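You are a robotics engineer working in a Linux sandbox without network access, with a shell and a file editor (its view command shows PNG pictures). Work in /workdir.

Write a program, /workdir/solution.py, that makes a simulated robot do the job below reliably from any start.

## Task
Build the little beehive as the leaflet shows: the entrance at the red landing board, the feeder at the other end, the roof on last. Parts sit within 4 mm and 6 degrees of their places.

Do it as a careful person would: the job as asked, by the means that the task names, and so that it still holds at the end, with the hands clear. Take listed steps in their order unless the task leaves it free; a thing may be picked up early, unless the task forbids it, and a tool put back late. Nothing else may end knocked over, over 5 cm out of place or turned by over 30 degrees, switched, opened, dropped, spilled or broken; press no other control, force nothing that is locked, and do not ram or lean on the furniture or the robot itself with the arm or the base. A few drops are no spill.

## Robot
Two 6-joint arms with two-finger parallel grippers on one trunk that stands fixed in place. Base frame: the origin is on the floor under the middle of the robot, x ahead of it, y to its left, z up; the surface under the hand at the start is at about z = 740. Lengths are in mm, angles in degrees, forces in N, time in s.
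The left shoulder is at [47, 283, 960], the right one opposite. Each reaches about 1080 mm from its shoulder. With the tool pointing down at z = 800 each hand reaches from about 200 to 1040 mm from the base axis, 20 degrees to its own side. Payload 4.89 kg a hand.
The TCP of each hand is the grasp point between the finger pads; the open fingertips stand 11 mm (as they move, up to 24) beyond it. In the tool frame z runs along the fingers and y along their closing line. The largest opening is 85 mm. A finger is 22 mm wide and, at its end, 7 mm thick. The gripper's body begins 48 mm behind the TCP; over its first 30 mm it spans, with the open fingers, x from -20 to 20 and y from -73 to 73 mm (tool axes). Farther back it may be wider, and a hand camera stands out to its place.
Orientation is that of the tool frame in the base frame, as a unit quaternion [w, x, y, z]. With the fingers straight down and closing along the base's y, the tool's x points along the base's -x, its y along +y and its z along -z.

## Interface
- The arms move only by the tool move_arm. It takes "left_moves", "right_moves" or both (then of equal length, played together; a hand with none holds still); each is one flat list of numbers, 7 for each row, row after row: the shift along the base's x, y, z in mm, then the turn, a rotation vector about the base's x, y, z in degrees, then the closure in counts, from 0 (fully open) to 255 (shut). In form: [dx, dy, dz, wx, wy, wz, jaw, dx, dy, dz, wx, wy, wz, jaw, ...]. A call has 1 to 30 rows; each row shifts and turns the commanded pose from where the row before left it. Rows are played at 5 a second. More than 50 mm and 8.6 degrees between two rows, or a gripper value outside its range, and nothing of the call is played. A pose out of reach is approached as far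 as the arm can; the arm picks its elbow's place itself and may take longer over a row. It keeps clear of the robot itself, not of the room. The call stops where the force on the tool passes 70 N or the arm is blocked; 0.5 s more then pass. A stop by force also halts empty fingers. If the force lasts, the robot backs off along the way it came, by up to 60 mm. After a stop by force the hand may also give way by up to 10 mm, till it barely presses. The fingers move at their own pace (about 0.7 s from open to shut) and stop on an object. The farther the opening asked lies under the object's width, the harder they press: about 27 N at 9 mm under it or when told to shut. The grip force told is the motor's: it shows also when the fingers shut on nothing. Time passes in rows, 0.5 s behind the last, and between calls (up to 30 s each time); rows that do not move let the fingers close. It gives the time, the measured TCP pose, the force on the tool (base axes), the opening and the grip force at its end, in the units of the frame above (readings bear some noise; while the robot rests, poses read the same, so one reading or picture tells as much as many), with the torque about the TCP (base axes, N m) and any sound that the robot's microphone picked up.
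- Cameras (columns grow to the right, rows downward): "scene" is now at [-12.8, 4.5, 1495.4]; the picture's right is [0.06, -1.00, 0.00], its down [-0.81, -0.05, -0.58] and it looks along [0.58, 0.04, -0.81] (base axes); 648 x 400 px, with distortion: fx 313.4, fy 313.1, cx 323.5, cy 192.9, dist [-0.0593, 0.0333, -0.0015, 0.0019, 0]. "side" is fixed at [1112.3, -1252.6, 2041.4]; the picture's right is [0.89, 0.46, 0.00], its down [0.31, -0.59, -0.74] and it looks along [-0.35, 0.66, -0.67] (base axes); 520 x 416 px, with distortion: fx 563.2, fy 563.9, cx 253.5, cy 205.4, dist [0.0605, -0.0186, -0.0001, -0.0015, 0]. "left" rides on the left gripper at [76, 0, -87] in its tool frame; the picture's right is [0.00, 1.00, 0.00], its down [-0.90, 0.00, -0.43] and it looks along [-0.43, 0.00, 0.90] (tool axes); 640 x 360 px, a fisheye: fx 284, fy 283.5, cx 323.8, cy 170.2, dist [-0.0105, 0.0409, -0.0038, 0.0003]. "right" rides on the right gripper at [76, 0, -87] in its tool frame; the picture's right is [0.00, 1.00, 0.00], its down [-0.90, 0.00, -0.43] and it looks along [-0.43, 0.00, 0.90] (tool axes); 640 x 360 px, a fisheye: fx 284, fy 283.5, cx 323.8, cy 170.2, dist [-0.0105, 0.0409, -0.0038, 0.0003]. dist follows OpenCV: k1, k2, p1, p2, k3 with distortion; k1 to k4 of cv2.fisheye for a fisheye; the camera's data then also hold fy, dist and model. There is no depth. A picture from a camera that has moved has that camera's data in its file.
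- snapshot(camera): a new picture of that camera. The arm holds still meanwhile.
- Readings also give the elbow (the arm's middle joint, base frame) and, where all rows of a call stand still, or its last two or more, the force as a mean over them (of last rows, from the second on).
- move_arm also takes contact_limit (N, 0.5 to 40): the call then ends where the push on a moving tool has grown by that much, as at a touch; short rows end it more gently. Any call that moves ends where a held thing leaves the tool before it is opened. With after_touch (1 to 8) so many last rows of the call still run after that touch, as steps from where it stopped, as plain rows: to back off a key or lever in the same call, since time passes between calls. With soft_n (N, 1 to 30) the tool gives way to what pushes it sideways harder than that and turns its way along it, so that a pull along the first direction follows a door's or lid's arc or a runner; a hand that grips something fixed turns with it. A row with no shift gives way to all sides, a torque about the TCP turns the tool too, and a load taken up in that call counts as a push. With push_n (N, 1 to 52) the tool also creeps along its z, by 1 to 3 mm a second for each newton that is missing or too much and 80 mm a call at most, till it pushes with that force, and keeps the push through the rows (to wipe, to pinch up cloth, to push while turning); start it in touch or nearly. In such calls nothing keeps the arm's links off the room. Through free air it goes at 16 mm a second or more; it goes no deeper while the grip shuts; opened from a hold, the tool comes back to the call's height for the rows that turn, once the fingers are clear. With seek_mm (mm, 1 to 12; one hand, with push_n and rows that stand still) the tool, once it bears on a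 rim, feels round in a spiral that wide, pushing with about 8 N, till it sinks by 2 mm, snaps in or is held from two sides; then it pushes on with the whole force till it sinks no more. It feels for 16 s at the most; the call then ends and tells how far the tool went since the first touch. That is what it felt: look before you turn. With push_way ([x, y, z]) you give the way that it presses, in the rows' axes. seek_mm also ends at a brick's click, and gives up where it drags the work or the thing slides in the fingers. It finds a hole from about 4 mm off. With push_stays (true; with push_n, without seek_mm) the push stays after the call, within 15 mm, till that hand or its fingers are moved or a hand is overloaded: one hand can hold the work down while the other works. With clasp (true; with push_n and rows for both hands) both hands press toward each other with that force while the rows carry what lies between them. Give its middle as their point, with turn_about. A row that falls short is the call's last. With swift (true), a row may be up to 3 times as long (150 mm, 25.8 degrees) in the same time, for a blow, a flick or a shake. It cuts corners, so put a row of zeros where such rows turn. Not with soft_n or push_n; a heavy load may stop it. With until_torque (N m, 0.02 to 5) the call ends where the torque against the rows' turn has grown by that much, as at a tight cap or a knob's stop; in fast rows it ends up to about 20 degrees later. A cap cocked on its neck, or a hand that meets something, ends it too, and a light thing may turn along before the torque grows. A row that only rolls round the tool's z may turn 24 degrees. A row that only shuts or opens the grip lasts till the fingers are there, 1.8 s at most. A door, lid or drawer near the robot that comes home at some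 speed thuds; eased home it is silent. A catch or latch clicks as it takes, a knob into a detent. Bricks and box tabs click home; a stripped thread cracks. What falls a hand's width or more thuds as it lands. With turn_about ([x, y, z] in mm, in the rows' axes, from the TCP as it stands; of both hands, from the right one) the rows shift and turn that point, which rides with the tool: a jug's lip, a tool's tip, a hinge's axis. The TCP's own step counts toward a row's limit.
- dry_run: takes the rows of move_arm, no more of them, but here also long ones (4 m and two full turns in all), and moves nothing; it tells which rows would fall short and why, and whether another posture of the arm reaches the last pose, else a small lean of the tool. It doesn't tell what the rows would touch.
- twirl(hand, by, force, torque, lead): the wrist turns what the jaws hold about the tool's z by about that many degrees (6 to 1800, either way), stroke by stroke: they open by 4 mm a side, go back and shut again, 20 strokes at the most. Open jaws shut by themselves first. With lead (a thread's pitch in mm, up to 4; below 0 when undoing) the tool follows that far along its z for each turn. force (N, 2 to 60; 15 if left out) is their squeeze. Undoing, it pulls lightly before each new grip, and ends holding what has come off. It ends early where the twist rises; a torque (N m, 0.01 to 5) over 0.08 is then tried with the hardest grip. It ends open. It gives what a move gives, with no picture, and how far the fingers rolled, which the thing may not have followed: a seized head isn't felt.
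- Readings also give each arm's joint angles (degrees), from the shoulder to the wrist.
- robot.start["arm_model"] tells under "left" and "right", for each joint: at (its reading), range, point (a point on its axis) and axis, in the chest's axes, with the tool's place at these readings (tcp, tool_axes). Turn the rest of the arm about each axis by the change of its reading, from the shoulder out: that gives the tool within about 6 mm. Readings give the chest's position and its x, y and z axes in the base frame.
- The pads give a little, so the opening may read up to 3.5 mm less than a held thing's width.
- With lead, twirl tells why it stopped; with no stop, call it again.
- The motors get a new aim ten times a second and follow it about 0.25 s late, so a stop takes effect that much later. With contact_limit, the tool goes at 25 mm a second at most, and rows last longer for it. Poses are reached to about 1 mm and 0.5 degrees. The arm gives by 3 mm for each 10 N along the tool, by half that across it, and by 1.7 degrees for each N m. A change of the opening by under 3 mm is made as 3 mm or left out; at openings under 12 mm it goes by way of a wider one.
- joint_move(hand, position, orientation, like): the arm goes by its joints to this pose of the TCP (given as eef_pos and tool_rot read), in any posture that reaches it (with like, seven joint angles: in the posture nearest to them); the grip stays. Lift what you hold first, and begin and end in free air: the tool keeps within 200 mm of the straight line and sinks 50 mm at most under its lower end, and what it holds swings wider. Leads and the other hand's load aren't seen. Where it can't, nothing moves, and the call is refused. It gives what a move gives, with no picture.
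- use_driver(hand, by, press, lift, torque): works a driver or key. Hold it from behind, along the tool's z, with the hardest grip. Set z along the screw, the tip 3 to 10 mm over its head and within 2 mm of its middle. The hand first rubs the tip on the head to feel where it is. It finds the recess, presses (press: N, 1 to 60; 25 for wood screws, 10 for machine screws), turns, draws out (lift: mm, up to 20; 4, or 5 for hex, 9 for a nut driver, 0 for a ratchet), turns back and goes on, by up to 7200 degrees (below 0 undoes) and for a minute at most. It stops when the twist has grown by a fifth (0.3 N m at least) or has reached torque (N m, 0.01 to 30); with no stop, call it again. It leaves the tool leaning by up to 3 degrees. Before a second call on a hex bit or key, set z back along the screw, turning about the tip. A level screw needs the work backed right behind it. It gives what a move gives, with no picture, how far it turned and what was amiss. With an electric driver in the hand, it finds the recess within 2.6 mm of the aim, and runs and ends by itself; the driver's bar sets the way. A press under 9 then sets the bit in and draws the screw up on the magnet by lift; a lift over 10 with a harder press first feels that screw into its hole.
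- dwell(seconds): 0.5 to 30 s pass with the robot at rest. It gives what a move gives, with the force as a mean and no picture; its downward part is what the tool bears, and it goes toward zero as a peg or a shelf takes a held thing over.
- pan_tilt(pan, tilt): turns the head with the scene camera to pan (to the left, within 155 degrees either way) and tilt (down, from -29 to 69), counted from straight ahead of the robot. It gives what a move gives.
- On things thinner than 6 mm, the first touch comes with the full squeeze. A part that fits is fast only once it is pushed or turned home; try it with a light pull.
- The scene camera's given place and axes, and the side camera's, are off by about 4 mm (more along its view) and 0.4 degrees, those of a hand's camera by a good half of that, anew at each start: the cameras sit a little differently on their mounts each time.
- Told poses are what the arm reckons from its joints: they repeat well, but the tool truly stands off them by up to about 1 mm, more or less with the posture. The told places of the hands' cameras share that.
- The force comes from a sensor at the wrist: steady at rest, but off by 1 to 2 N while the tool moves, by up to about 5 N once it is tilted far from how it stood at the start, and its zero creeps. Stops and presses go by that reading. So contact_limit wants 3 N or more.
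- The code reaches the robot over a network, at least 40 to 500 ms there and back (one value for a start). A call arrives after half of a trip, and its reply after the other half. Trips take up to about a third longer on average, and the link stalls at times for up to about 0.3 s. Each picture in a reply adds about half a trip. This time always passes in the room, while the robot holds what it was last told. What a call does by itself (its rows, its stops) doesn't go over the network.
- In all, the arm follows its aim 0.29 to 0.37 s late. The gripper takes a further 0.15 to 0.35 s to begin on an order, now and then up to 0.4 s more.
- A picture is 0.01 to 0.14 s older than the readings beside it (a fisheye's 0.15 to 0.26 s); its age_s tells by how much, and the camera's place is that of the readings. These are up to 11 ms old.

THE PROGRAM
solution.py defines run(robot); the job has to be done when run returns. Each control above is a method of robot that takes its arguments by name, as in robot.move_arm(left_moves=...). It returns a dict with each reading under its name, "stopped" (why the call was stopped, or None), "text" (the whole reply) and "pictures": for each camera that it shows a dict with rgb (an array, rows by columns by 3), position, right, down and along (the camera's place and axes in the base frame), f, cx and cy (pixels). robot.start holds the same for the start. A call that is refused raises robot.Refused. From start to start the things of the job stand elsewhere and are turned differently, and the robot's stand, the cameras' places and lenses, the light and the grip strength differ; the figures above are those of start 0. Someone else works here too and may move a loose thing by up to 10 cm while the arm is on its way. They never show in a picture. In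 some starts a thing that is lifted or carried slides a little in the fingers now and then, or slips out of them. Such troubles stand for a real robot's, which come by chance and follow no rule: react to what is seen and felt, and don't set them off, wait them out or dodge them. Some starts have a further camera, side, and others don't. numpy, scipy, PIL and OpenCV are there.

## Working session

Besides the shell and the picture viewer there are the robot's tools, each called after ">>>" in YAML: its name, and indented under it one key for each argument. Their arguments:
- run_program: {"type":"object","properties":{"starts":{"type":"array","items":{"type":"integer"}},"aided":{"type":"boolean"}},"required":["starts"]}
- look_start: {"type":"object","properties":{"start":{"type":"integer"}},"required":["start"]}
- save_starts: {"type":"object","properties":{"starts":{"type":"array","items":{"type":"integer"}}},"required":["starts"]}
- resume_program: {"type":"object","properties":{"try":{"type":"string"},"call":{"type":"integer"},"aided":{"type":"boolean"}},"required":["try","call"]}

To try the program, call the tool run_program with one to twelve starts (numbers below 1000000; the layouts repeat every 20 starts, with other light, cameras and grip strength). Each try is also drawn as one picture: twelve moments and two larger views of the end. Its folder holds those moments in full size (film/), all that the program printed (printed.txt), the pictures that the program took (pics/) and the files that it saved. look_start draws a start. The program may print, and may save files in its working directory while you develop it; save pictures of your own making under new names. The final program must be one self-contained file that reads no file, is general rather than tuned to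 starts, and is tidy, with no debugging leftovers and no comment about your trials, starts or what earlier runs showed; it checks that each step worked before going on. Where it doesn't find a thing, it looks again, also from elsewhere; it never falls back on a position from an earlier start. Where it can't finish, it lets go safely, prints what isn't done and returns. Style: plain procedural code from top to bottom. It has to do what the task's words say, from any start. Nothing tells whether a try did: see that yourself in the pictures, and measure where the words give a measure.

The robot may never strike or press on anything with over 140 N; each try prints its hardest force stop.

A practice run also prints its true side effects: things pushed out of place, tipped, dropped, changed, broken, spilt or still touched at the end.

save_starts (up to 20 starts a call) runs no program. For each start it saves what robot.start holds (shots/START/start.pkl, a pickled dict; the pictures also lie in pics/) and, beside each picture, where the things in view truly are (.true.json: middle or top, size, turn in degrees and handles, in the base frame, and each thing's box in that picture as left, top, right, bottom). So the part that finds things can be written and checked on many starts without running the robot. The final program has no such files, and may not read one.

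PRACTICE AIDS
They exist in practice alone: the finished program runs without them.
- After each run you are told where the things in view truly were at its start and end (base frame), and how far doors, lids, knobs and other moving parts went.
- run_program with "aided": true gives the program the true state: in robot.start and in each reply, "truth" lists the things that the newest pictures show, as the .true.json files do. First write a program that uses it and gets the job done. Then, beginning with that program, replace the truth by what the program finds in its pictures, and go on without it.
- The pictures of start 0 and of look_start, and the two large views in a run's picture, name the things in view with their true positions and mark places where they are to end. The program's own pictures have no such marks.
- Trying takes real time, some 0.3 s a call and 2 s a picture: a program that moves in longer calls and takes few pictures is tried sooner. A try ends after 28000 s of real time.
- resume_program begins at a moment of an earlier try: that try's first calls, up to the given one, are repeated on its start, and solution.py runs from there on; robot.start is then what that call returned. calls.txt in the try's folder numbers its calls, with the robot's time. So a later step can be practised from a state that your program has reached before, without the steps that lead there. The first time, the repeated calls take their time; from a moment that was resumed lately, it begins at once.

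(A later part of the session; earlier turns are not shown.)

```bash
cd /workdir; cat src/40_fit.py src/50_find.py src/55_identify.py
```

```text
# ---------------------------------------------------------------- fitting models to the edges in pictures
# A thing is a dict with its kind, its model and its pose; while "hand" is set, the pose is in that tool's frame.

def make_thing(kind, pose):
    return {"kind": kind, "model": MODELS[kind], "pose": pose, "hand": None}


def pose_in(view, thing):
    return view["tool"] @ thing["pose"] if thing["hand"] else thing["pose"]


def hidden(view, points, things):
    """Which points the things or the hand's own fingers hide in this view."""
    eye = eye_of(view)[:3, 3]
    solids = [(pose_in(view, t), t["model"]["boxes"]) for t in things if t["hand"] in (None, view["camera"])]
    if view["tool"] is not None:
        fingers = np.array(finger_boxes(view["opening"]) + HAND_BODY[:1] + HAND_BODY[2:5], float)
        solids.append((view["tool"], fingers + vec(-0.7, 0.7)))
    length = np.linalg.norm(points - eye, axis=1)
    rays, covered = (points - eye) / length[:, None], np.zeros(len(points), bool)
    for pose, boxes in solids:
        start, turned = apply(inv(pose), eye), rays @ pose[:3, :3]
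        bounds = np.array([[boxes[:, :, 0].min(0), boxes[:, :, 1].max(0)]]).transpose(0, 2, 1)
        near = ~covered & (first_hit(bounds, start, turned) < length)
        covered[near] = first_hit(boxes, start, turned[near]) < length[near]
    return covered


def edge_profiles(view, thing, others, reach):
    """The thing's visible edge samples, with the picture's edge strength across each of them."""
    pose, edges = pose_in(view, thing), thing["model"]["edges"]
    points = apply(pose, edges[:, :3])
    pixels = project(view, points)
    along = project(view, points + edges[:, 3:] @ pose[:3, :3].T) - pixels
    scale = view["focal"][0] / np.linalg.norm(points - eye_of(view)[:3, 3], axis=1)
    keep = in_picture(view, pixels) & (np.linalg.norm(along, axis=1) > 0.25 * scale)
    keep[keep] = ~hidden(view, points[keep], [thing] + [t for t in others if t is not thing])
    if keep.sum() < 3:
        return None
    pixels, along = pixels[keep], along[keep] / np.linalg.norm(along[keep], axis=1, keepdims=True)
    normal = along[:, ::-1] * vec(-1, 1)
    across = np.arange(-reach - 1, reach + 1.1, 0.5)
    track = pixels[:, None] + across[None, :, None] * normal[:, None]
    colours = sum(sample(view["lab"], track + slip * along[:, None]) for slip in (-1.5, 0, 1.5)) / 3
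    strength = np.linalg.norm(colours[:, 2:] - colours[:, :-2], axis=2)
    return {"view": view, "thing": thing, "local": edges[keep, :3], "index": np.flatnonzero(keep), "pixels": pixels,
            "normal": normal, "across": across[1:-1], "strength": strength, "scale": scale[keep]}


def edge_peaks(seen):
    """The sub-pixel places and the weights of the maxima of edge strength."""
    strength = seen["strength"]
    before, middle, after = strength[:, :-2], strength[:, 1:-1], strength[:, 2:]
    is_peak = (middle > before) & (middle >= after)
    bend = np.minimum(before - 2 * middle + after, -1e-6)
    seen["place"] = seen["across"][1:-1] + np.where(is_peak, 0.25 * (before - after) / bend, 0)
    seen["weight"] = is_peak * middle ** 2 / (middle ** 2 + 2.0 ** 2) * middle / (middle + 4)


def edge_offsets(seen, pose, eye):
    pixels = to_pixels(seen["view"], apply(inv(eye) @ pose, seen["local"]))
    return ((pixels - seen["pixels"]) * seen["normal"]).sum(1)


def offset_slopes(seen, pivot=None):
    """How the edge samples move across their edges for a step of the thing about a pivot, or else of the camera."""
    pose, eye = pose_in(seen["view"], seen["thing"]), eye_of(seen["view"])
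    steps = [nudge(0.05 * row) for row in np.eye(6)]
    if pivot is None:
        return np.stack([edge_offsets(seen, pose, eye @ s) for s in steps], 1) / 0.05
    return np.stack([edge_offsets(seen, pose @ pivot @ s @ inv(pivot), eye) for s in steps], 1) / 0.05


def pull(seen, offsets, width):
    """For each sample, the way to its likeliest edge and the trust in it."""
    miss = seen["place"] - offsets[:, None]
    liking = seen["weight"] * np.exp(-0.5 * (miss / width) ** 2)
    best = liking.argmax(1)[:, None]
    return np.take_along_axis(miss, best, 1)[:, 0], np.take_along_axis(liking, best, 1)[:, 0]


def search_step(seens, spread, pivot):
    """The step, within about the spread, that lays the most samples on edges."""
    rng = np.random.default_rng(1)
    slopes = np.vstack([offset_slopes(s, pivot) for s in seens])
    place, weight = (np.vstack([s[key] for s in seens]) for key in ("place", "weight"))
    chosen = rng.permutation(len(slopes))[:500]
    slopes, place, weight = slopes[chosen], place[chosen], weight[chosen]
    across = seens[0]["across"]
    steps, rows = np.zeros((1, 6)), np.arange(len(slopes))
    for width, size, count in ((2.0, 1.0, 3000), (1.5, 0.3, 1500), (1.0, 0.12, 1000), (0.8, 0.05, 600)):
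        table = (weight[:, None] * np.exp(-0.5 * ((place[:, None] - across[None, :, None]) / width) ** 2)).max(2)
        table[:, [0, -1]] = 0
        steps = np.vstack([steps, steps[rng.integers(len(steps), size=count)] + rng.normal(size=(count, 6)) * spread * size])
        cells = np.clip(np.rint((steps @ slopes.T - across[0]) * 2).astype(int), 0, len(across) - 1)
        score = table[rows, cells].mean(1) - 0.004 * ((steps / spread) ** 2).sum(1)
        steps = steps[np.argsort(-score)[:max(1, count // 60)]]
    return steps[0]


def gather(views, thing, others, reach):
    seens = [s for s in (edge_profiles(view, thing, others, reach) for view in views) if s]
    for seen in seens:
        edge_peaks(seen)
    return seens


def fit(thing, views, spread, others=(), pivot=np.eye(4), search=True):
    """Moves the thing's pose onto the edges in the views. The spread tells how far off it may be, along and
    about the axes of the pivot, a frame on the thing. Gives for each visible sample how well it lies on an edge."""
    spread = np.maximum(vec(*spread), 1e-3)
    first = thing["pose"] @ pivot
    seens = gather(views, thing, others, 4)
    if seens and search:
        slopes = np.vstack([offset_slopes(s, pivot) for s in seens])
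        reach = int(np.clip(2.5 * np.percentile(np.linalg.norm(slopes * spread, axis=1), 90), 4, 40))
        thing["pose"] = first @ nudge(search_step(gather(views, thing, others, reach), spread, pivot)) @ inv(pivot)
    for width in (1.5, 1.0, 0.8):
        seens = gather(views, thing, others, 4)
        if not seens:
            return np.zeros(1)
        slopes = [offset_slopes(s, pivot) for s in seens]
        step, so_far = np.zeros(6), step_of(inv(first) @ thing["pose"] @ pivot)
        for _ in range(5):
            lhs, rhs = np.diag(spread ** -2), -(so_far + step) / spread ** 2
            for seen, slope in zip(seens, slopes):
                miss, trust = pull(seen, slope @ step, width)
                lhs, rhs = lhs + (slope.T * trust) @ slope, rhs + (slope.T * trust) @ miss
            step = step + np.linalg.solve(lhs, rhs)
        thing["pose"] = thing["pose"] @ pivot @ nudge(step) @ inv(pivot)
    return np.concatenate([pull(s, slope @ step, 0.8)[1] for s, slope in zip(seens, slopes)])


def calibrate(views, things, others=()):
    """Fits the things' poses and the hand cameras' mounts together."""
    hands = sorted({view["camera"] for view in views})
    spread = np.r_[np.tile([5, 5, 5, 0.5, 0.5, 0.5], len(hands)), np.tile([10, 10, 10, 0.05, 0.05, 5], len(things)),
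                   np.tile([0.3, 0.3, 0.3, 0.02, 0.02, 0.02], len(views))]
    slack = np.zeros((len(views), 6))  # each view's own error
    for width in (3.0, 2.0, 1.5, 1.0, 0.8, 0.8):
        terms = []
        for v, view in enumerate(views):
            for t, thing in enumerate(things):
                for seen in gather([view], thing, list(things) + list(others), 8):
                    slope = np.zeros((len(seen["local"]), len(spread) // 6, 6))
                    slope[:, hands.index(view["camera"])] = slope[:, v - len(views)] = offset_slopes(seen)
                    slope[:, len(hands) + t] = offset_slopes(seen, np.eye(4))
                    terms.append((seen, slope.reshape(len(slope), -1)))
        so_far = np.r_[np.ravel([step_of(MOUNT[h]) for h in hands]), np.zeros(6 * (len(things) + len(views)))]
        step = np.r_[np.zeros(6 * (len(hands) + len(things))), slack.ravel()]
        for _ in range(5):
            lhs, rhs = np.diag(spread ** -2), -(so_far + step) / spread ** 2
            for seen, slope in terms:
                miss, trust = pull(seen, slope @ step, width)
                lhs, rhs = lhs + (slope.T * trust) @ slope, rhs + (slope.T * trust) @ miss
            step = step + np.linalg.solve(lhs, rhs)
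        steps = step.reshape(-1, 6)
        slack = steps[-len(views):]
        for hand, change in zip(hands, steps):
            MOUNT[hand] = MOUNT[hand] @ nudge(change)
        for thing, change in zip(things, steps[len(hands):]):
            thing["pose"] = thing["pose"] @ nudge(change)
    return slack


# ---------------------------------------------------------------- finding things by colour

COLOURS = {  # ranges of hue, saturation and value; a second range is for glaring light
    "red": [((-20, 14), (0.52, 2), (0.12, 2))],
    "wood": [((21, 42), (0.28, 0.76), (0.3, 2)), ((21, 62), (0.08, 0.5), (0.9, 2))],
    "yellow": [((39, 62), (0.58, 2), (0.3, 2)), ((44, 64), (0.35, 2), (0.9, 2))],
    "green": [((95, 165), (0.39, 2), (0.08, 2))],
    "blue": [((180, 230), (0.24, 2), (0.12, 2))],
    "grey": [((-90, 400), (-1, 0.3), (0.3, 2))],
    "white": [((-90, 400), (-1, 0.22), (0.3, 2))],
}
CELL = 2.5  # the pitch of the search grid


def colour_mask(view, colour):
    """For each pixel, from 0 to 1, how well it has this colour."""
    if colour not in view:
        hsv = cv2.cvtColor(view["rgb"], cv2.COLOR_RGB2HSV)
        hsv[..., 0] = (hsv[..., 0] + 60) % 360 - 60
        within = [np.minimum(hsv - r[:, 0], r[:, 1] - hsv) / np.float32([4, 0.08, 0.1]) for r in np.float32(COLOURS[colour])]
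        view[colour] = np.clip(0.5 + np.min(within, 3).max(0), 0, 1)
    return view[colour]


def clear_mask(view):
    """1 for the pixels that show the room, 0 for the lens's border and the hand's own fingers."""
    if "clear" not in view:
        rows, columns = np.indices(view["rgb"].shape[:2])
        view["clear"] = in_picture(view, np.stack([columns, rows], -1), 1).astype(np.float32)
        if view["tool"] is not None:
            for limits in finger_boxes(view["opening"]) + HAND_BODY[:1]:
                pixels = project(view, apply(view["tool"], box_edges(np.array([limits]) + vec(-2, 2))[:, :3]))
                cv2.fillConvexPoly(view["clear"], cv2.convexHull(pixels.astype(np.int32)), 0)
    return view["clear"]


def level_maps(views, colour, xs, ys, z):
    """Three maps of a level grid, as means over the views: the colour's share, and the edges' doubled direction."""
    grid = np.stack(np.broadcast_arrays(xs[:, None], ys, z), -1)
    total, count = np.zeros((3,) + grid.shape[:2], np.float32), 0.7
    for view in views:
        pixels = project(view, grid)
        clear = cv2.erode(sample(clear_mask(view), pixels), None)
        lab = sample(view["lab"], pixels)
        dx, dy = (cv2.Sobel(lab, -1, *order, scale=0.25) for order in ((0, 1), (1, 0)))
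        xx, yy, xy = (np.einsum("ijk,ijk->ij", a, b) for a, b in ((dx, dx), (dy, dy), (dx, dy)))
        weight = clear / (xx + yy + 8.0 ** 2)
        total += clear * sample(colour_mask(view, colour), pixels), weight * (yy - xx), weight * -2 * xy
        count = count + clear
    return total / count


def top_template(model, rest):
    """Points on the upper faces of a model in this resting pose, and samples of its upper edges."""
    size, up, rng = np.abs(model["boxes"]).max() * 1.5, rest[2, :3], np.random.default_rng(1)
    points = np.c_[rng.uniform(-size, size, (20000, 2)), np.full(20000, 500.0)]
    points[:, 2] -= first_hit(model["boxes"], apply(inv(rest), points), -up)
    lowest = points[:, 2].max() - 30
    edges = model["edges"][np.isinf(first_hit(model["boxes"] + vec(-0.5, 0.5), model["edges"][:, :3] + 2 * up, up))]
    edges = np.c_[apply(rest, edges[:, :3]), edges[:, 3:] @ rest[:3, :3].T]
    edges = edges[(edges[:, 2] > lowest) & (np.abs(edges[:, 5]) < 0.7)]
    return points[points[:, 2] > lowest][:40], rng.permutation(edges)[:80]


def proposals(views, model, colour, rest, area, count):
    """The poses within the area, turned about z from the resting pose, that best suit the colour and the outline."""
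    inner, edges = top_template(model, rest)
    points = np.vstack([inner, edges[:, :3]])
    radius = np.hypot(points[:, 0], points[:, 1]).max()
    border = int(radius / CELL) + 2
    xs, ys = (np.arange(low - border * CELL, high + border * CELL, CELL) for low, high in area[:2])
    levels, level = np.unique(np.round((points[:, 2] - points[:, 2].max()) / 6), return_inverse=True)
    maps = np.stack([level_maps(views, colour, xs, ys, area[2] + points[level == i, 2].mean()) for i in range(len(levels))], 1)
    stride, margin = (1, 7) if radius < 100 else (2, 21)
    likely = cv2.dilate((maps[0].max(0) > 0.45).astype(np.uint8), np.ones((margin, margin)))
    i, j = border + stride * np.array(np.nonzero(likely[border:-border:stride, border:-border:stride]))
    shares, cosines, sines = maps.reshape(3, -1)
    yaws = np.arange(0, 360, min(10, 220 / radius))
    scores = np.zeros((len(yaws), len(i)))
    for row, yaw in zip(scores, yaws):
        cells = np.rint(apply(turn(z=yaw), points)[:, :2] / CELL).astype(int)
        cells = (level * len(xs) + cells[:, 0]) * len(ys) + cells[:, 1]
        share = shares[(i * len(ys) + j)[:, None] + cells[:len(inner)]].mean(1)
        cells = (i * len(ys) + j)[share > 0.3, None] + cells[len(inner):]
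        doubled = 2 * (np.arctan2(edges[:, 4], edges[:, 3]) + np.radians(yaw))
        row[share > 0.3] = share[share > 0.3] * (cosines[cells] @ np.cos(doubled) + sines[cells] @ np.sin(doubled)) / len(edges)
    best, found = scores.max(0), []
    while len(found) < count and len(best) and best.max() > 0.04:
        k = best.argmax()
        place = shift(xs[i[k]], ys[j[k]], area[2]) @ turn(z=yaws[scores[:, k].argmax()])
        found.append((best[k], place @ rest))
        local = apply(inv(place), np.c_[xs[i], ys[j], 0 * i])
        best[(np.abs(local[:, :2]) < np.abs(points[:, :2]).max(0) + 12).all(1)] = 0
    return found


def centre_of(model):
    return (model["boxes"][:, :, 0].min(0) + model["boxes"][:, :, 1].max(0)) / 2


def corners_of(boxes):
    return np.vstack([boxes[:, (0, 1, 2), (i, j, k)] for i in (0, 1) for j in (0, 1) for k in (0, 1)])


def lying(kind, attitude):
    """The pose in which a part with this attitude just touches the table."""
    return shift(z=-apply(attitude, corners_of(MODELS[kind]["boxes"]))[:, 2].min()) @ attitude


def colour_share(thing, colour, views, others):
    """How much of what the views show of the thing's faces has its colour."""
    boxes, rng = thing["model"]["boxes"], np.random.default_rng(1)
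    if thing["kind"] in ("frame", "roof"):
        boxes = boxes[:1]
    chosen = rng.choice(boxes, 150, p=np.ptp(boxes, axis=2).prod(1) / np.ptp(boxes, axis=2).prod(1).sum())
    inside = rng.uniform(chosen[:, :, 0], chosen[:, :, 1])
    if thing["kind"] == "roof":
        inside[:, 2] = boxes[0, 2, 1] - 1
    total, count = 0.0, 5.0
    for view in views:
        points = apply(pose_in(view, thing), inside)
        pixels = project(view, points)[None]
        shown = sample(clear_mask(view), pixels)[0] > 0.9
        shown[shown] = ~hidden(view, points[shown], [t for t in others if t is not thing and t["kind"] != "table"])
        total, count = total + sample(colour_mask(view, colour), pixels)[0, shown].sum(), count + shown.sum()
    return total / count


def measure(thing, views, spread, others):
    """Fits a thing that stands on the bench; the spread is along and about level axes. Gives its support."""
    middle = apply(thing["pose"], centre_of(thing["model"]))
    pivot = inv(thing["pose"]) @ shift(*middle) @ turn(z=yaw_of(thing["pose"]))
    support = fit(thing, views, spread, others, pivot)
    share = colour_share(thing, KINDS[thing["kind"]][1], views, others)
    thing["match"] = support.mean() * min(1.0, share / 0.6) * min(1.0, len(support) / 20)
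    return support


def nearest_views(views, point, count):
    """The views that show this point from closest by."""
    def remoteness(view):
        shown = sample(clear_mask(view), project(view, point)[None, None])[0, 0]
        return np.linalg.norm(eye_of(view)[:3, 3] - point) + 500 * (1 - shown)
    return sorted(views, key=remoteness)[:count]


def identify(kind, pose, views, others):
    """The part at about this pose, turned as the views show it: a post by its grooves, an end wall by its rails."""
    spread = (2, 2, 2, 6, 6, 4) if kind == "slide" else (2, 2, 1.5, 0.3, 0.3, 0.01 if kind == "cork" else 3)
    variants = [make_thing(kind, pose @ turn(z=yaw)) for yaw in ((0, 90, 180, 270) if kind == "post" else (0,))]
    thing = max(variants, key=lambda variant: measure(variant, views, spread, others).mean())
    if kind == "plain wall":
        variants = [make_thing("rails", thing["pose"] @ turn(z=yaw)) for yaw in (0, 180)]
        supports = [fit(rails, views, (0.5, 0.5, 0.5, 0, 0, 0), others, search=False) for rails in variants]
        evidence = [(support - 0.27).sum() for support in supports]
        if max(evidence) > 25:
            thing.update(make_thing("entrance wall", variants[np.argmax(evidence)]["pose"]))
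    return thing


def overlaps(thing, others):
    boxes = thing["model"]["boxes"]
    return any(separation(thing["pose"], boxes, other["pose"], other["model"]["boxes"], np.zeros(3))
               < (-12 if other["kind"] == "leaflet" else -4)
               for other in others if not other["hand"] and other["kind"] not in ("rack", "post rack"))


def find(kind, views, rests, area, others, count=1):
    """Up to so many parts of a kind in the area that are none of the other things."""
    sought = "plain wall" if kind == "entrance wall" else kind
    candidates = []
    for rest in rests:
        poses = [pose for _, pose in proposals(views, MODELS[sought], KINDS[kind][1], rest, area, count + 6)]
        for pose in [pose for pose in poses if not overlaps(make_thing(sought, pose), others)][:count + 1]:
            candidates.append(identify(sought, pose, nearest_views(views, apply(pose, centre_of(MODELS[kind])), 5), others))
    found = []
    for thing in sorted(candidates, key=lambda thing: -thing["match"]):
        if thing["kind"] == kind and thing["match"] > 0.25 and not overlaps(thing, list(others) + found):
            found.append(thing)
    return found[:count]


def usual_rests(kind):
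    rests = [shift(z=height) for height in KINDS[kind][2]]
    if kind == "slide":
        rests += [lying(kind, turn(x=tilt)) for tilt in (56.6, 38, 20)]
    return rests


def find_leaflet(views, area, others):
    """The leaflet, which leans back from the robot, as a list of one or none."""
    found = []
    for _, pose in proposals(views, MODELS["leaflet's foot"], "white", shift(z=3) @ turn(x=-30), area, 5):
        leaflet = make_thing("leaflet", upright(pose) @ turn(z=180 * (pose[:2, 1] @ pose[:2, 3] < 0)) @ turn(x=-30))
        support = fit(leaflet, views, (8, 3, 2, 1, 0.1, 1), others).mean()
        found.append(dict(leaflet, match=support * colour_share(leaflet, "white", views, others)))
    return [leaflet for leaflet in sorted(found, key=lambda leaflet: -leaflet["match"])[:1] if leaflet["match"] > 0.15]


def racks_of(parts, table):
    """The racks, as boxes around the parts that stand in them."""
    return [dict(make_thing("rack", upright(part["pose"])), model=shape([], plain=KINDS[part["kind"]][3])) for part in parts
            if KINDS[part["kind"]][3] and abs(part["pose"][2, 3] - table - KINDS[part["kind"]][2][0]) < 4]


def find_post_rack(posts, views, others):
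    """The rack of the posts, with the slide's holder at one end, as a list of one or none."""
    racks = [make_thing("post rack", upright(post["pose"]) @ shift(-x)) for post in posts[:1] for x in POST_SLOTS]
    for rack in racks:
        rack["match"] = fit(rack, nearest_views(views, rack["pose"][:3, 3], 5), (1, 1, 0.5, 0.01, 0.01, 1), others).mean()
    return sorted(racks, key=lambda rack: -rack["match"])[:1]
```

```bash
cd /workdir; cat src/60_motion.py src/70_plan.py src/75_survey.py
```

```text
# ---------------------------------------------------------------- moving the arms

HANDS = ("left", "right")
DOWN = turn(y=180)  # fingers down, the camera toward the robot
WIDEST = 85.3
STATE = {}  # the robot, its last reading, the openings last asked for, the hive and the hand at work
THINGS = []  # all that is known to be on the bench or in a hand


def call(name, **arguments):
    STATE["reading"] = getattr(STATE["robot"], name)(**arguments)
    return STATE["reading"]["stopped"]


def tool_pose(hand):
    w, x, y, z = STATE["reading"][hand + "_tool_rot"]
    pose = shift(*STATE["reading"][hand + "_eef_pos"])
    pose[:3, :3] = Rotation.from_quat([x, y, z, w]).as_matrix()
    return pose


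def felt(hand):
    return vec(*STATE["reading"][hand + "_wrist_force"])


def grip_width(hand):
    return STATE["reading"][hand + "_grip_width"]


def arm_posture(hand, joints):
    """The tool's pose, and the joints' points and axes, at these joint angles."""
    model, chest = STATE["robot"].start["arm_model"][hand], STATE["chest"]
    pose, points, axes = chest, [], []
    for angle, at, point, axis in zip(joints, model["at"], np.array(model["point"]), np.array(model["axis"])):
        points.append(apply(pose, point))
        axes.append(pose[:3, :3] @ axis)
        pose = pose @ shift(*point) @ turn(*(axis * (angle - at))) @ shift(*-point)
    tool = shift(*model["tcp"])
    tool[:3, :3] = Rotation.from_matrix(np.transpose(model["tool_axes"])).as_matrix()
    return pose @ tool, np.array(points), np.array(axes)


def joints_for(hand, goal):
    """The joint angles that give this tool pose in the arm's usual posture, or None."""
    model = STATE["robot"].start["arm_model"][hand]
    joints = vec(*model["at"])
    for _ in range(25):
        tool, points, axes = arm_posture(hand, joints)
        miss = np.r_[goal[:3, 3] - tool[:3, 3], 300 * (goal[:3, 2] - tool[:3, 2])]
        if np.linalg.norm(miss) < 0.3:
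            about = axes[-1] @ np.cross(tool[:3, 0], goal[:3, 0])
            joints[-1] = wrap(joints[-1] + np.degrees(np.arctan2(about, tool[:3, 0] @ goal[:3, 0])))
            return joints
        slopes = np.c_[np.cross(axes, tool[:3, 3] - points), 300 * np.cross(axes, tool[:3, 2])][:-1]
        step = np.degrees(np.linalg.solve(slopes @ slopes.T + 25 * np.eye(len(slopes)), slopes @ miss))
        joints[:-1] += step / max(1, np.abs(step).max() / 20)
    return None


def can_reach(hand, goal):
    joints = joints_for(hand, goal)
    if joints is None:
        return False
    low, high = np.transpose(STATE["robot"].start["arm_model"][hand]["range"])
    return bool((((joints > low + 1.5) & (joints < high - 1.5)) | (low == high)).all())


def route(hand, start, goal, step=40.0):
    """Poses along a straight line, eased at both ends. Large turns go the way that the wrist's range allows."""
    way, spin = goal[:3, 3] - start[:3, 3], step_of(goal @ inv(start))[3:]
    parts = np.linspace(0, 1, 41)
    turns = [turn(*(spin * part)) @ start for part in parts]
    first, last = (joints_for(hand, pose) if np.linalg.norm(spin) > 10 else None for pose in (start, goal))
    if first is not None and last is not None:
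        turns = [arm_posture(hand, first + (last - first) * part)[0] for part in parts]
    turns = Rotation.from_matrix([pose[:3, :3] for pose in [start] + turns[1:-1] + [goal]])
    angle = np.degrees((turns[1:] * turns[:-1].inv()).magnitude()).max() * (len(parts) - 1)
    count = int(np.ceil(max(np.linalg.norm(way) / step, angle / 7.5, 1e-6)))
    pace = np.r_[0.5, np.ones(count), 0.4] if count > 1 else np.ones(1)
    along = np.minimum(np.cumsum(pace) / pace.sum(), 1)
    poses = [shift(*(start[:3, 3] + way * part)) for part in along]
    for pose, axes in zip(poses, Slerp(parts, turns)(along).as_matrix()):
        pose[:3, :3] = axes
    return poses


def rows_through(hand, poses):
    """The argument of move_arm or dry_run that takes the tool from where it is through these poses."""
    jaw = np.clip(round(255 * (1 - STATE["opening"][hand] / WIDEST)), 0, 255)
    rows = [np.r_[after[:3, 3] - before[:3, 3], step_of(after @ inv(before))[3:], jaw]
            for before, after in zip([tool_pose(hand)] + poses, poses)]
    return {hand + "_moves": np.ravel(rows).tolist()}


def play(hand, poses, opening=None, **options):
    """Moves the tool through these poses, one for each row. Gives the reason if it didn't get there."""
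    if opening is not None:
        STATE["opening"][hand] = opening
    for first in range(0, len(poses), 30):
        stretch = poses[first:first + 30]
        stopped = call("move_arm", **rows_through(hand, stretch), **options)
        if stopped or distance(tool_pose(hand), stretch[-1]) > 4:
            return stopped or "fell short"
    return None


def move(hand, goals, step=40.0, rest=0, opening=None, **options):
    """Moves straight from goal to goal, then rests for so many rows."""
    poses = [tool_pose(hand)]
    for goal in goals:
        if np.abs(step_of(inv(poses[-1]) @ goal)).max() > 0.01:
            poses += route(hand, poses[-1], goal, step)
    return play(hand, poses[1:] + poses[-1:] * rest, opening, **options)


def set_jaws(hand, opening):
    move(hand, [], rest=4, opening=opening)


def held_by(hand):
    return next((thing for thing in THINGS if thing["hand"] == hand), None)


def clearance(pose, boxes, things, sweep=(0, 0, 0), enough=30.0):
    """The least gap between boxes at a pose, moving by the sweep, and the things that stand on the bench."""
    sweep, least = vec(*sweep), enough
    radius = np.linalg.norm(np.abs(boxes).max((0, 2))) + np.linalg.norm(sweep) / 2
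    for thing in things:
        others = thing["model"]["boxes"]
        if not thing["hand"] and depth_outside(others, apply(inv(thing["pose"]), [pose[:3, 3] + sweep / 2]))[0] < radius + least:
            least = min(least, separation(pose, boxes, thing["pose"], others, sweep))
    return least


def room_around(hand, pose, sweep=(0, 0, 0)):
    """The least gap between the bench's things and the hand with its load."""
    gap, load = clearance(pose, hand_boxes(grip_width(hand)), THINGS, sweep), held_by(hand)
    return min(gap, clearance(pose @ load["pose"], load["model"]["boxes"], THINGS, sweep)) if load else gap


def at_height(pose, z):
    return shift(z=z - pose[2, 3]) @ pose


def travel(hand, goal, opening=None, rest=3):
    """Goes up, across and down to the goal, high enough to clear all that is known."""
    start = tool_pose(hand)
    across = route(hand, start, goal, 25)
    for height in max(start[2, 3], goal[2, 3]) + np.arange(0, 300, 20):
        if all(room_around(hand, at_height(pose, height)) > 20 for pose in across):
            break
    return move(hand, [at_height(start, height), at_height(goal, height), goal], 45, rest, opening)


def way_is_clear(hand, start, end):
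    """Asks the robot whether the hand gets to the start and on to the end without meeting a limit or the robot itself."""
    poses, height = [tool_pose(hand)], max(start[2, 3], end[2, 3]) + 150
    for goal in (at_height(poses[0], height), at_height(start, height), start,
                 at_height(start, height), at_height(end, height), end):
        poses += route(hand, poses[-1], goal)[::-8][::-1]
    return "fall short" not in STATE["robot"].dry_run(**rows_through(hand, poses[1:]))["text"]


def look(hand):
    """A view from the camera of a hand at rest."""
    picture = STATE["robot"].snapshot(camera=hand)["pictures"][hand]
    return make_view(hand, picture, STATE["reading"][hand + "_eef_pos"], grip_width(hand))


def begin(robot):
    start = robot.start
    chest = shift(*start["chest position"]) if "chest position" in start else shift(z=960)
    STATE.update(robot=robot, reading=start, chest=chest, working=None, opening={hand: WIDEST for hand in HANDS})
    THINGS.clear()
    for camera in MOUNT:
        MOUNT[camera] = np.eye(4)


# ---------------------------------------------------------------- choosing the hand, the part and the grip

LUG_SEAT = WALL_HEIGHT - NOTCH_DEPTH
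STEPS = ([("post", shift(i * HALF_LENGTH, j * HALF_WIDTH) @ turn(z=90 * k)) for k, (i, j) in enumerate(CORNERS)]
         + [("side wall", shift(y=s * HALF_WIDTH)) for s in (-1, 1)]
         + [("plain wall", shift(-HALF_LENGTH) @ turn(z=90)), ("entrance wall", shift(HALF_LENGTH) @ turn(z=90)),
            ("slide", shift(HALF_LENGTH + 7.5) @ turn(z=90)), ("feeder", shift(NOTCHES[0], 0, LUG_SEAT - 85) @ turn(z=90))]
         + [("frame", shift(NOTCHES[k], 0, LUG_SEAT - 83) @ turn(z=90)) for k in (5, 1, 2, 3, 4)]
         + [("crown board", shift(z=WALL_HEIGHT)), ("cork", shift(z=WALL_HEIGHT - 0.5)), ("roof", shift(z=WALL_HEIGHT - 6.5))])

# For each kind: the height over its seat at which it begins to engage, and the turns that leave it the same.
FITS = {"post": (16, (0,)), "side wall": (110, (0, 180)), "plain wall": (110, (0, 180)), "entrance wall": (110, (0,)),
        "slide": (32, (0,)), "feeder": (NOTCH_DEPTH, (0, 180)), "frame": (NOTCH_DEPTH, (0, 180)),
        "crown board": (9, (0, 180)), "cork": (8.5, (0, 90, 180, 270)), "roof": (30, (0, 180))}
RELEASE = 4.5  # how much wider than a part the fingers open to let it go
BACK = 45.0  # how far behind a grip the hand stands to look at it


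def make_grip(point, depth, width, play, yaw, tilt=0.0, drop=0.0, cost=0.0):
    """A hold on a part: the pads meet it over this depth round the point, and come in with play on each side of its
    width. With drop, the part is let go that far over its seat, because the fingers have no room lower down."""
    pads = shift(*point) @ turn(z=yaw) @ turn(y=tilt) @ DOWN
    return {"pads": pads, "pose": pads @ shift(z=depth / 2 - tip_reach(width)), "depth": depth, "width": width,
            "opening": width + 2 * play, "drop": drop, "cost": cost}


def grips_of(kind):
    if kind == "post":
        return [make_grip((0, 0, 96), 28, 28, 7, yaw) for yaw in (0, 90, 180, 270)]
    if kind == "slide":
        return [make_grip((0, -16.5, 38.5), 15, 14, 3.5, 90, -tilt, cost=tilt / 20) for tilt in (11, 14, 17, 20)]
    if kind == "feeder":
        return [make_grip((0, s * 10.9, 82), 24, 2.2, 3.2, yaw) for s in (-1, 1) for yaw in (0, 180)]
    if kind == "frame":
        return [make_grip((0, 0, 92 - depth / 2), depth, 16, 3, yaw, drop=drop, cost=drop)
                for depth, drop in ((18, 0), (10.5, 5.5)) for yaw in (0, 180)]
    if kind == "crown board":
        return [make_grip((s * 52, 0, 17), 14 - abs(tilt) / 3, 14, 7, yaw, tilt, cost=abs(tilt) / 5)
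                for s in (-1, 1) for yaw in (90, 270) for tilt in (0, -15, 15)]
    if kind == "cork":
        return [make_grip((0, 0, 17), 11, 38, 6, yaw, tilt, cost=abs(tilt) / 10)
                for yaw in range(0, 360, 30) for tilt in (0, 20)]
    if kind == "roof":
        return [make_grip((0, 0, 49), 19 - abs(tilt) / 3, 20, 7, yaw, tilt, cost=abs(tilt) / 5)
                for yaw in (0, 180) for tilt in (0, -15, 15)]
    return [make_grip((0, 0, 96), 28, 10, 6, yaw) for yaw in (0, 180)]


def edge_grips():
    """Holds on the slide's side edges, from behind: for a slide that lies where its tab can't be gripped."""
    return [make_grip((0, 0, height), 13, 50, 3.5, yaw, side * lean, drop, cost=lean / 30 + drop / 10)
            for height, drop in ((33, 3), (24, 9)) for yaw, side in ((90, 1), (270, -1))
            for lean in (0, 15, 30, 45, 57, 70)]


def loose_parts(kind):
    return [thing for thing in THINGS if thing["kind"] == kind and not thing["hand"]]


def all_but(part):
    return [thing for thing in THINGS if thing is not part]


def side_of(hand):
    return 1 if hand == "left" else -1


def free_hands():
    return [hand for hand in HANDS if not held_by(hand)]


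def awkwardness(pose, opening, obstacles):
    """The cost of bringing the hand to this pose: infinite without room, else growing with narrowness and wrist turn."""
    boxes = hand_boxes(opening)
    gap = min(clearance(pose, boxes, obstacles, -BACK * pose[:3, 2]), clearance(pose, boxes, obstacles, (0, 0, 200)))
    return 12 / (gap + 1) + np.linalg.norm(step_of(pose @ inv(DOWN))[3:]) / 180 if gap > 0.3 else np.inf


def crossing(hand, pose):
    """The cost of having the hand's wrist on the other arm's side."""
    return max(0, -side_of(hand) * apply(pose, (0, 0, -250))[1] / 150) ** 2


def choose(parts, grips, base, seats, obstacles, burden=None):
    """The easiest way to bring one of the parts to one of the seats on the base: hand, part, grip and seat, or None.
    That hand becomes the working one. The burden is a further cost for each hand."""
    options = []
    for grip in grips:
        ends = [base["pose"] @ seat @ shift(z=grip["drop"]) @ grip["pose"] for seat in seats]
        end_costs = [awkwardness(end, grip["width"] + RELEASE, obstacles) for end in ends]
        for part in parts:
            start = part["pose"] @ grip["pose"]
            cost = grip["cost"] + awkwardness(start, grip["opening"], all_but(part))
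            for hand in free_hands():
                bother = (burden[hand] if burden else hand != STATE["working"]) + 10 * part.get("missed by", []).count(hand)
                options += [(cost + end_cost + bother + crossing(hand, start) + crossing(hand, end),
                             (hand, part, grip, seat), (start, end)) for seat, end, end_cost in zip(seats, ends, end_costs)]
    for cost, option, poses in sorted(options, key=lambda entry: entry[0]):
        hand = option[0]
        if cost < np.inf and all(can_reach(hand, shift(z=up) @ pose) for pose in poses for up in (0, 150)):
            take_over(hand)
            if way_is_clear(hand, *poses):
                return option
    return None


# ---------------------------------------------------------------- surveying the bench

def table_height():
    return STATE["hive"]["pose"][2, 3] - FLOOR_HEIGHT


def over_hive(x, y, z):
    return shift(*(STATE["hive"]["pose"][:3, 3] + vec(x, y, z)))


def park(hand):
    travel(hand, shift(430, side_of(hand) * 600, table_height() + 340) @ DOWN, rest=0)


def take_over(hand):
    """Makes this hand the working one; the other moves aside."""
    if STATE["working"] not in (hand, None):
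        park(STATE["working"])
    STATE["working"] = hand


def looks_from(hand, poses):
    take_over(hand)
    views = []
    for pose in poses:
        if can_reach(hand, pose) and room_around(hand, pose) > 15 and not travel(hand, pose, WIDEST):
            views.append(look(hand))
    return views


def find_floor(views, area, model):
    """The floor board, with what stands on it, found by its red landing board."""
    found = []
    for _, pose in proposals(views, MODELS["landing board"], "red", shift(z=FLOOR_HEIGHT), area, 2):
        for yaw in (0, 180):
            hive = dict(make_thing("floor", pose @ turn(z=yaw) @ shift(-153.1)), model=model)
            found.append((fit(hive, views, (6, 6, 0.1, 0.01, 0.01, 3)).mean(), hive))
    support, hive = max(found, key=lambda entry: entry[0], default=(0, None))
    return hive if support > 0.2 else None


def first_sight():
    """Finds the floor board with the head's camera, turning the head if need be."""
    picture = STATE["robot"].start["pictures"]["scene"]
    for pan, tilt in ((0, 55), (25, 50), (-25, 50), (0, 40), (0, 68)):
        hive = find_floor([make_view("scene", picture)], ((150, 1000), (-600, 600), 740), MODELS["floor"])
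        if hive:
            return hive
        call("pan_tilt", pan=pan, tilt=tilt)
        picture = STATE["robot"].snapshot(camera="scene")["pictures"]["scene"]
    return None


def bench_poses(hand, turned=0):
    places = ((-110, 340), (70, 340), (70, 100), (-110, 100))
    return [over_hive(x, side_of(hand) * y, 310) @ turn(z=turned * side_of(hand)) @ DOWN for x, y in places]


def bench_area():
    x, y = STATE["hive"]["pose"][:2, 3]
    return (x - 260, x + 330), (y - 580, y + 580), table_height()


def survey():
    """Calibrates the hand cameras on the floor board and finds the leaflet, the parts and their racks."""
    hive, views = STATE["hive"], {}
    for hand in HANDS:
        move(hand, [at_height(tool_pose(hand), max(tool_pose(hand)[2, 3], hive["pose"][2, 3] + 310))])
        park(hand)
    for hand in HANDS[::-1]:
        side = side_of(hand)
        close = [over_hive(0, 0, 170) @ turn(z=yaw) @ turn(y=tilt) @ DOWN
                 for yaw, tilt in ((side * 90, 0), (side * 90, 25), (0, 20), (-side * 90, 25), (-side * 90, 0))]
        views[hand] = looks_from(hand, bench_poses(hand) + close)
        fit(hive, views[hand], (8, 8, 3, 0.01, 0.01, 1.5))
        calibrate(views[hand], [hive])
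        hive.update({"pose": upright(hive["pose"]), "measured by": hand})
    THINGS.append(make_thing("table", shift(z=table_height())))
    views = [view for hand in HANDS for view in views[hand][:4] + views[hand][5:8:2]]
    THINGS.extend(find_leaflet(views, bench_area(), THINGS))
    for kind, (count, *_) in KINDS.items():
        parts = find(kind, views, usual_rests(kind), bench_area(), THINGS, count)
        THINGS.extend(parts + racks_of(parts, table_height()))
    THINGS.extend(find_post_rack(loose_parts("post"), views, THINGS))


def search_for(kind, last_seen=None):
    """Looks for one more part of a kind, first near where it was last seen, then all over the bench."""
    def found_in(area):
        parts = find(kind, views, usual_rests(kind), area, THINGS)
        THINGS.extend(parts)
        return bool(parts)

    hands, views = sorted(free_hands(), key=lambda hand: hand != STATE["working"]), []
    if last_seen is not None:
        x, y = last_seen[:2, 3]
        above = at_height(shift(max(x, STATE["hive"]["pose"][0, 3] - 110), y), table_height() + 320)
        views += looks_from(hands[0], [above @ turn(z=yaw) @ DOWN for yaw in (70, 0, -70)])
        if found_in(((x - 200, x + 200), (y - 200, y + 200), table_height())):
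            return True
    for turned in (0, 60):
        for hand in hands:
            views += looks_from(hand, bench_poses(hand, turned))
        if found_in(bench_area()):
            return True
    return False


def measure_hive(hand):
    """Each arm reckons its poses a little differently, so the hand measures the hive for itself."""
    hive = STATE["hive"]
    height = max(hive["model"]["boxes"][:, 2].max() + 90, 170)
    views = looks_from(hand, [over_hive(0, 0, height) @ turn(z=yaw) @ DOWN for yaw in (90, -90)])
    if fit(hive, views, (1.5, 1.5, 0.7, 0.01, 0.01, 0.3), THINGS).mean() < 0.25:
        hive.update(find_floor(views, bench_area(), hive["model"]) or {})
    hive["measured by"] = hand
```

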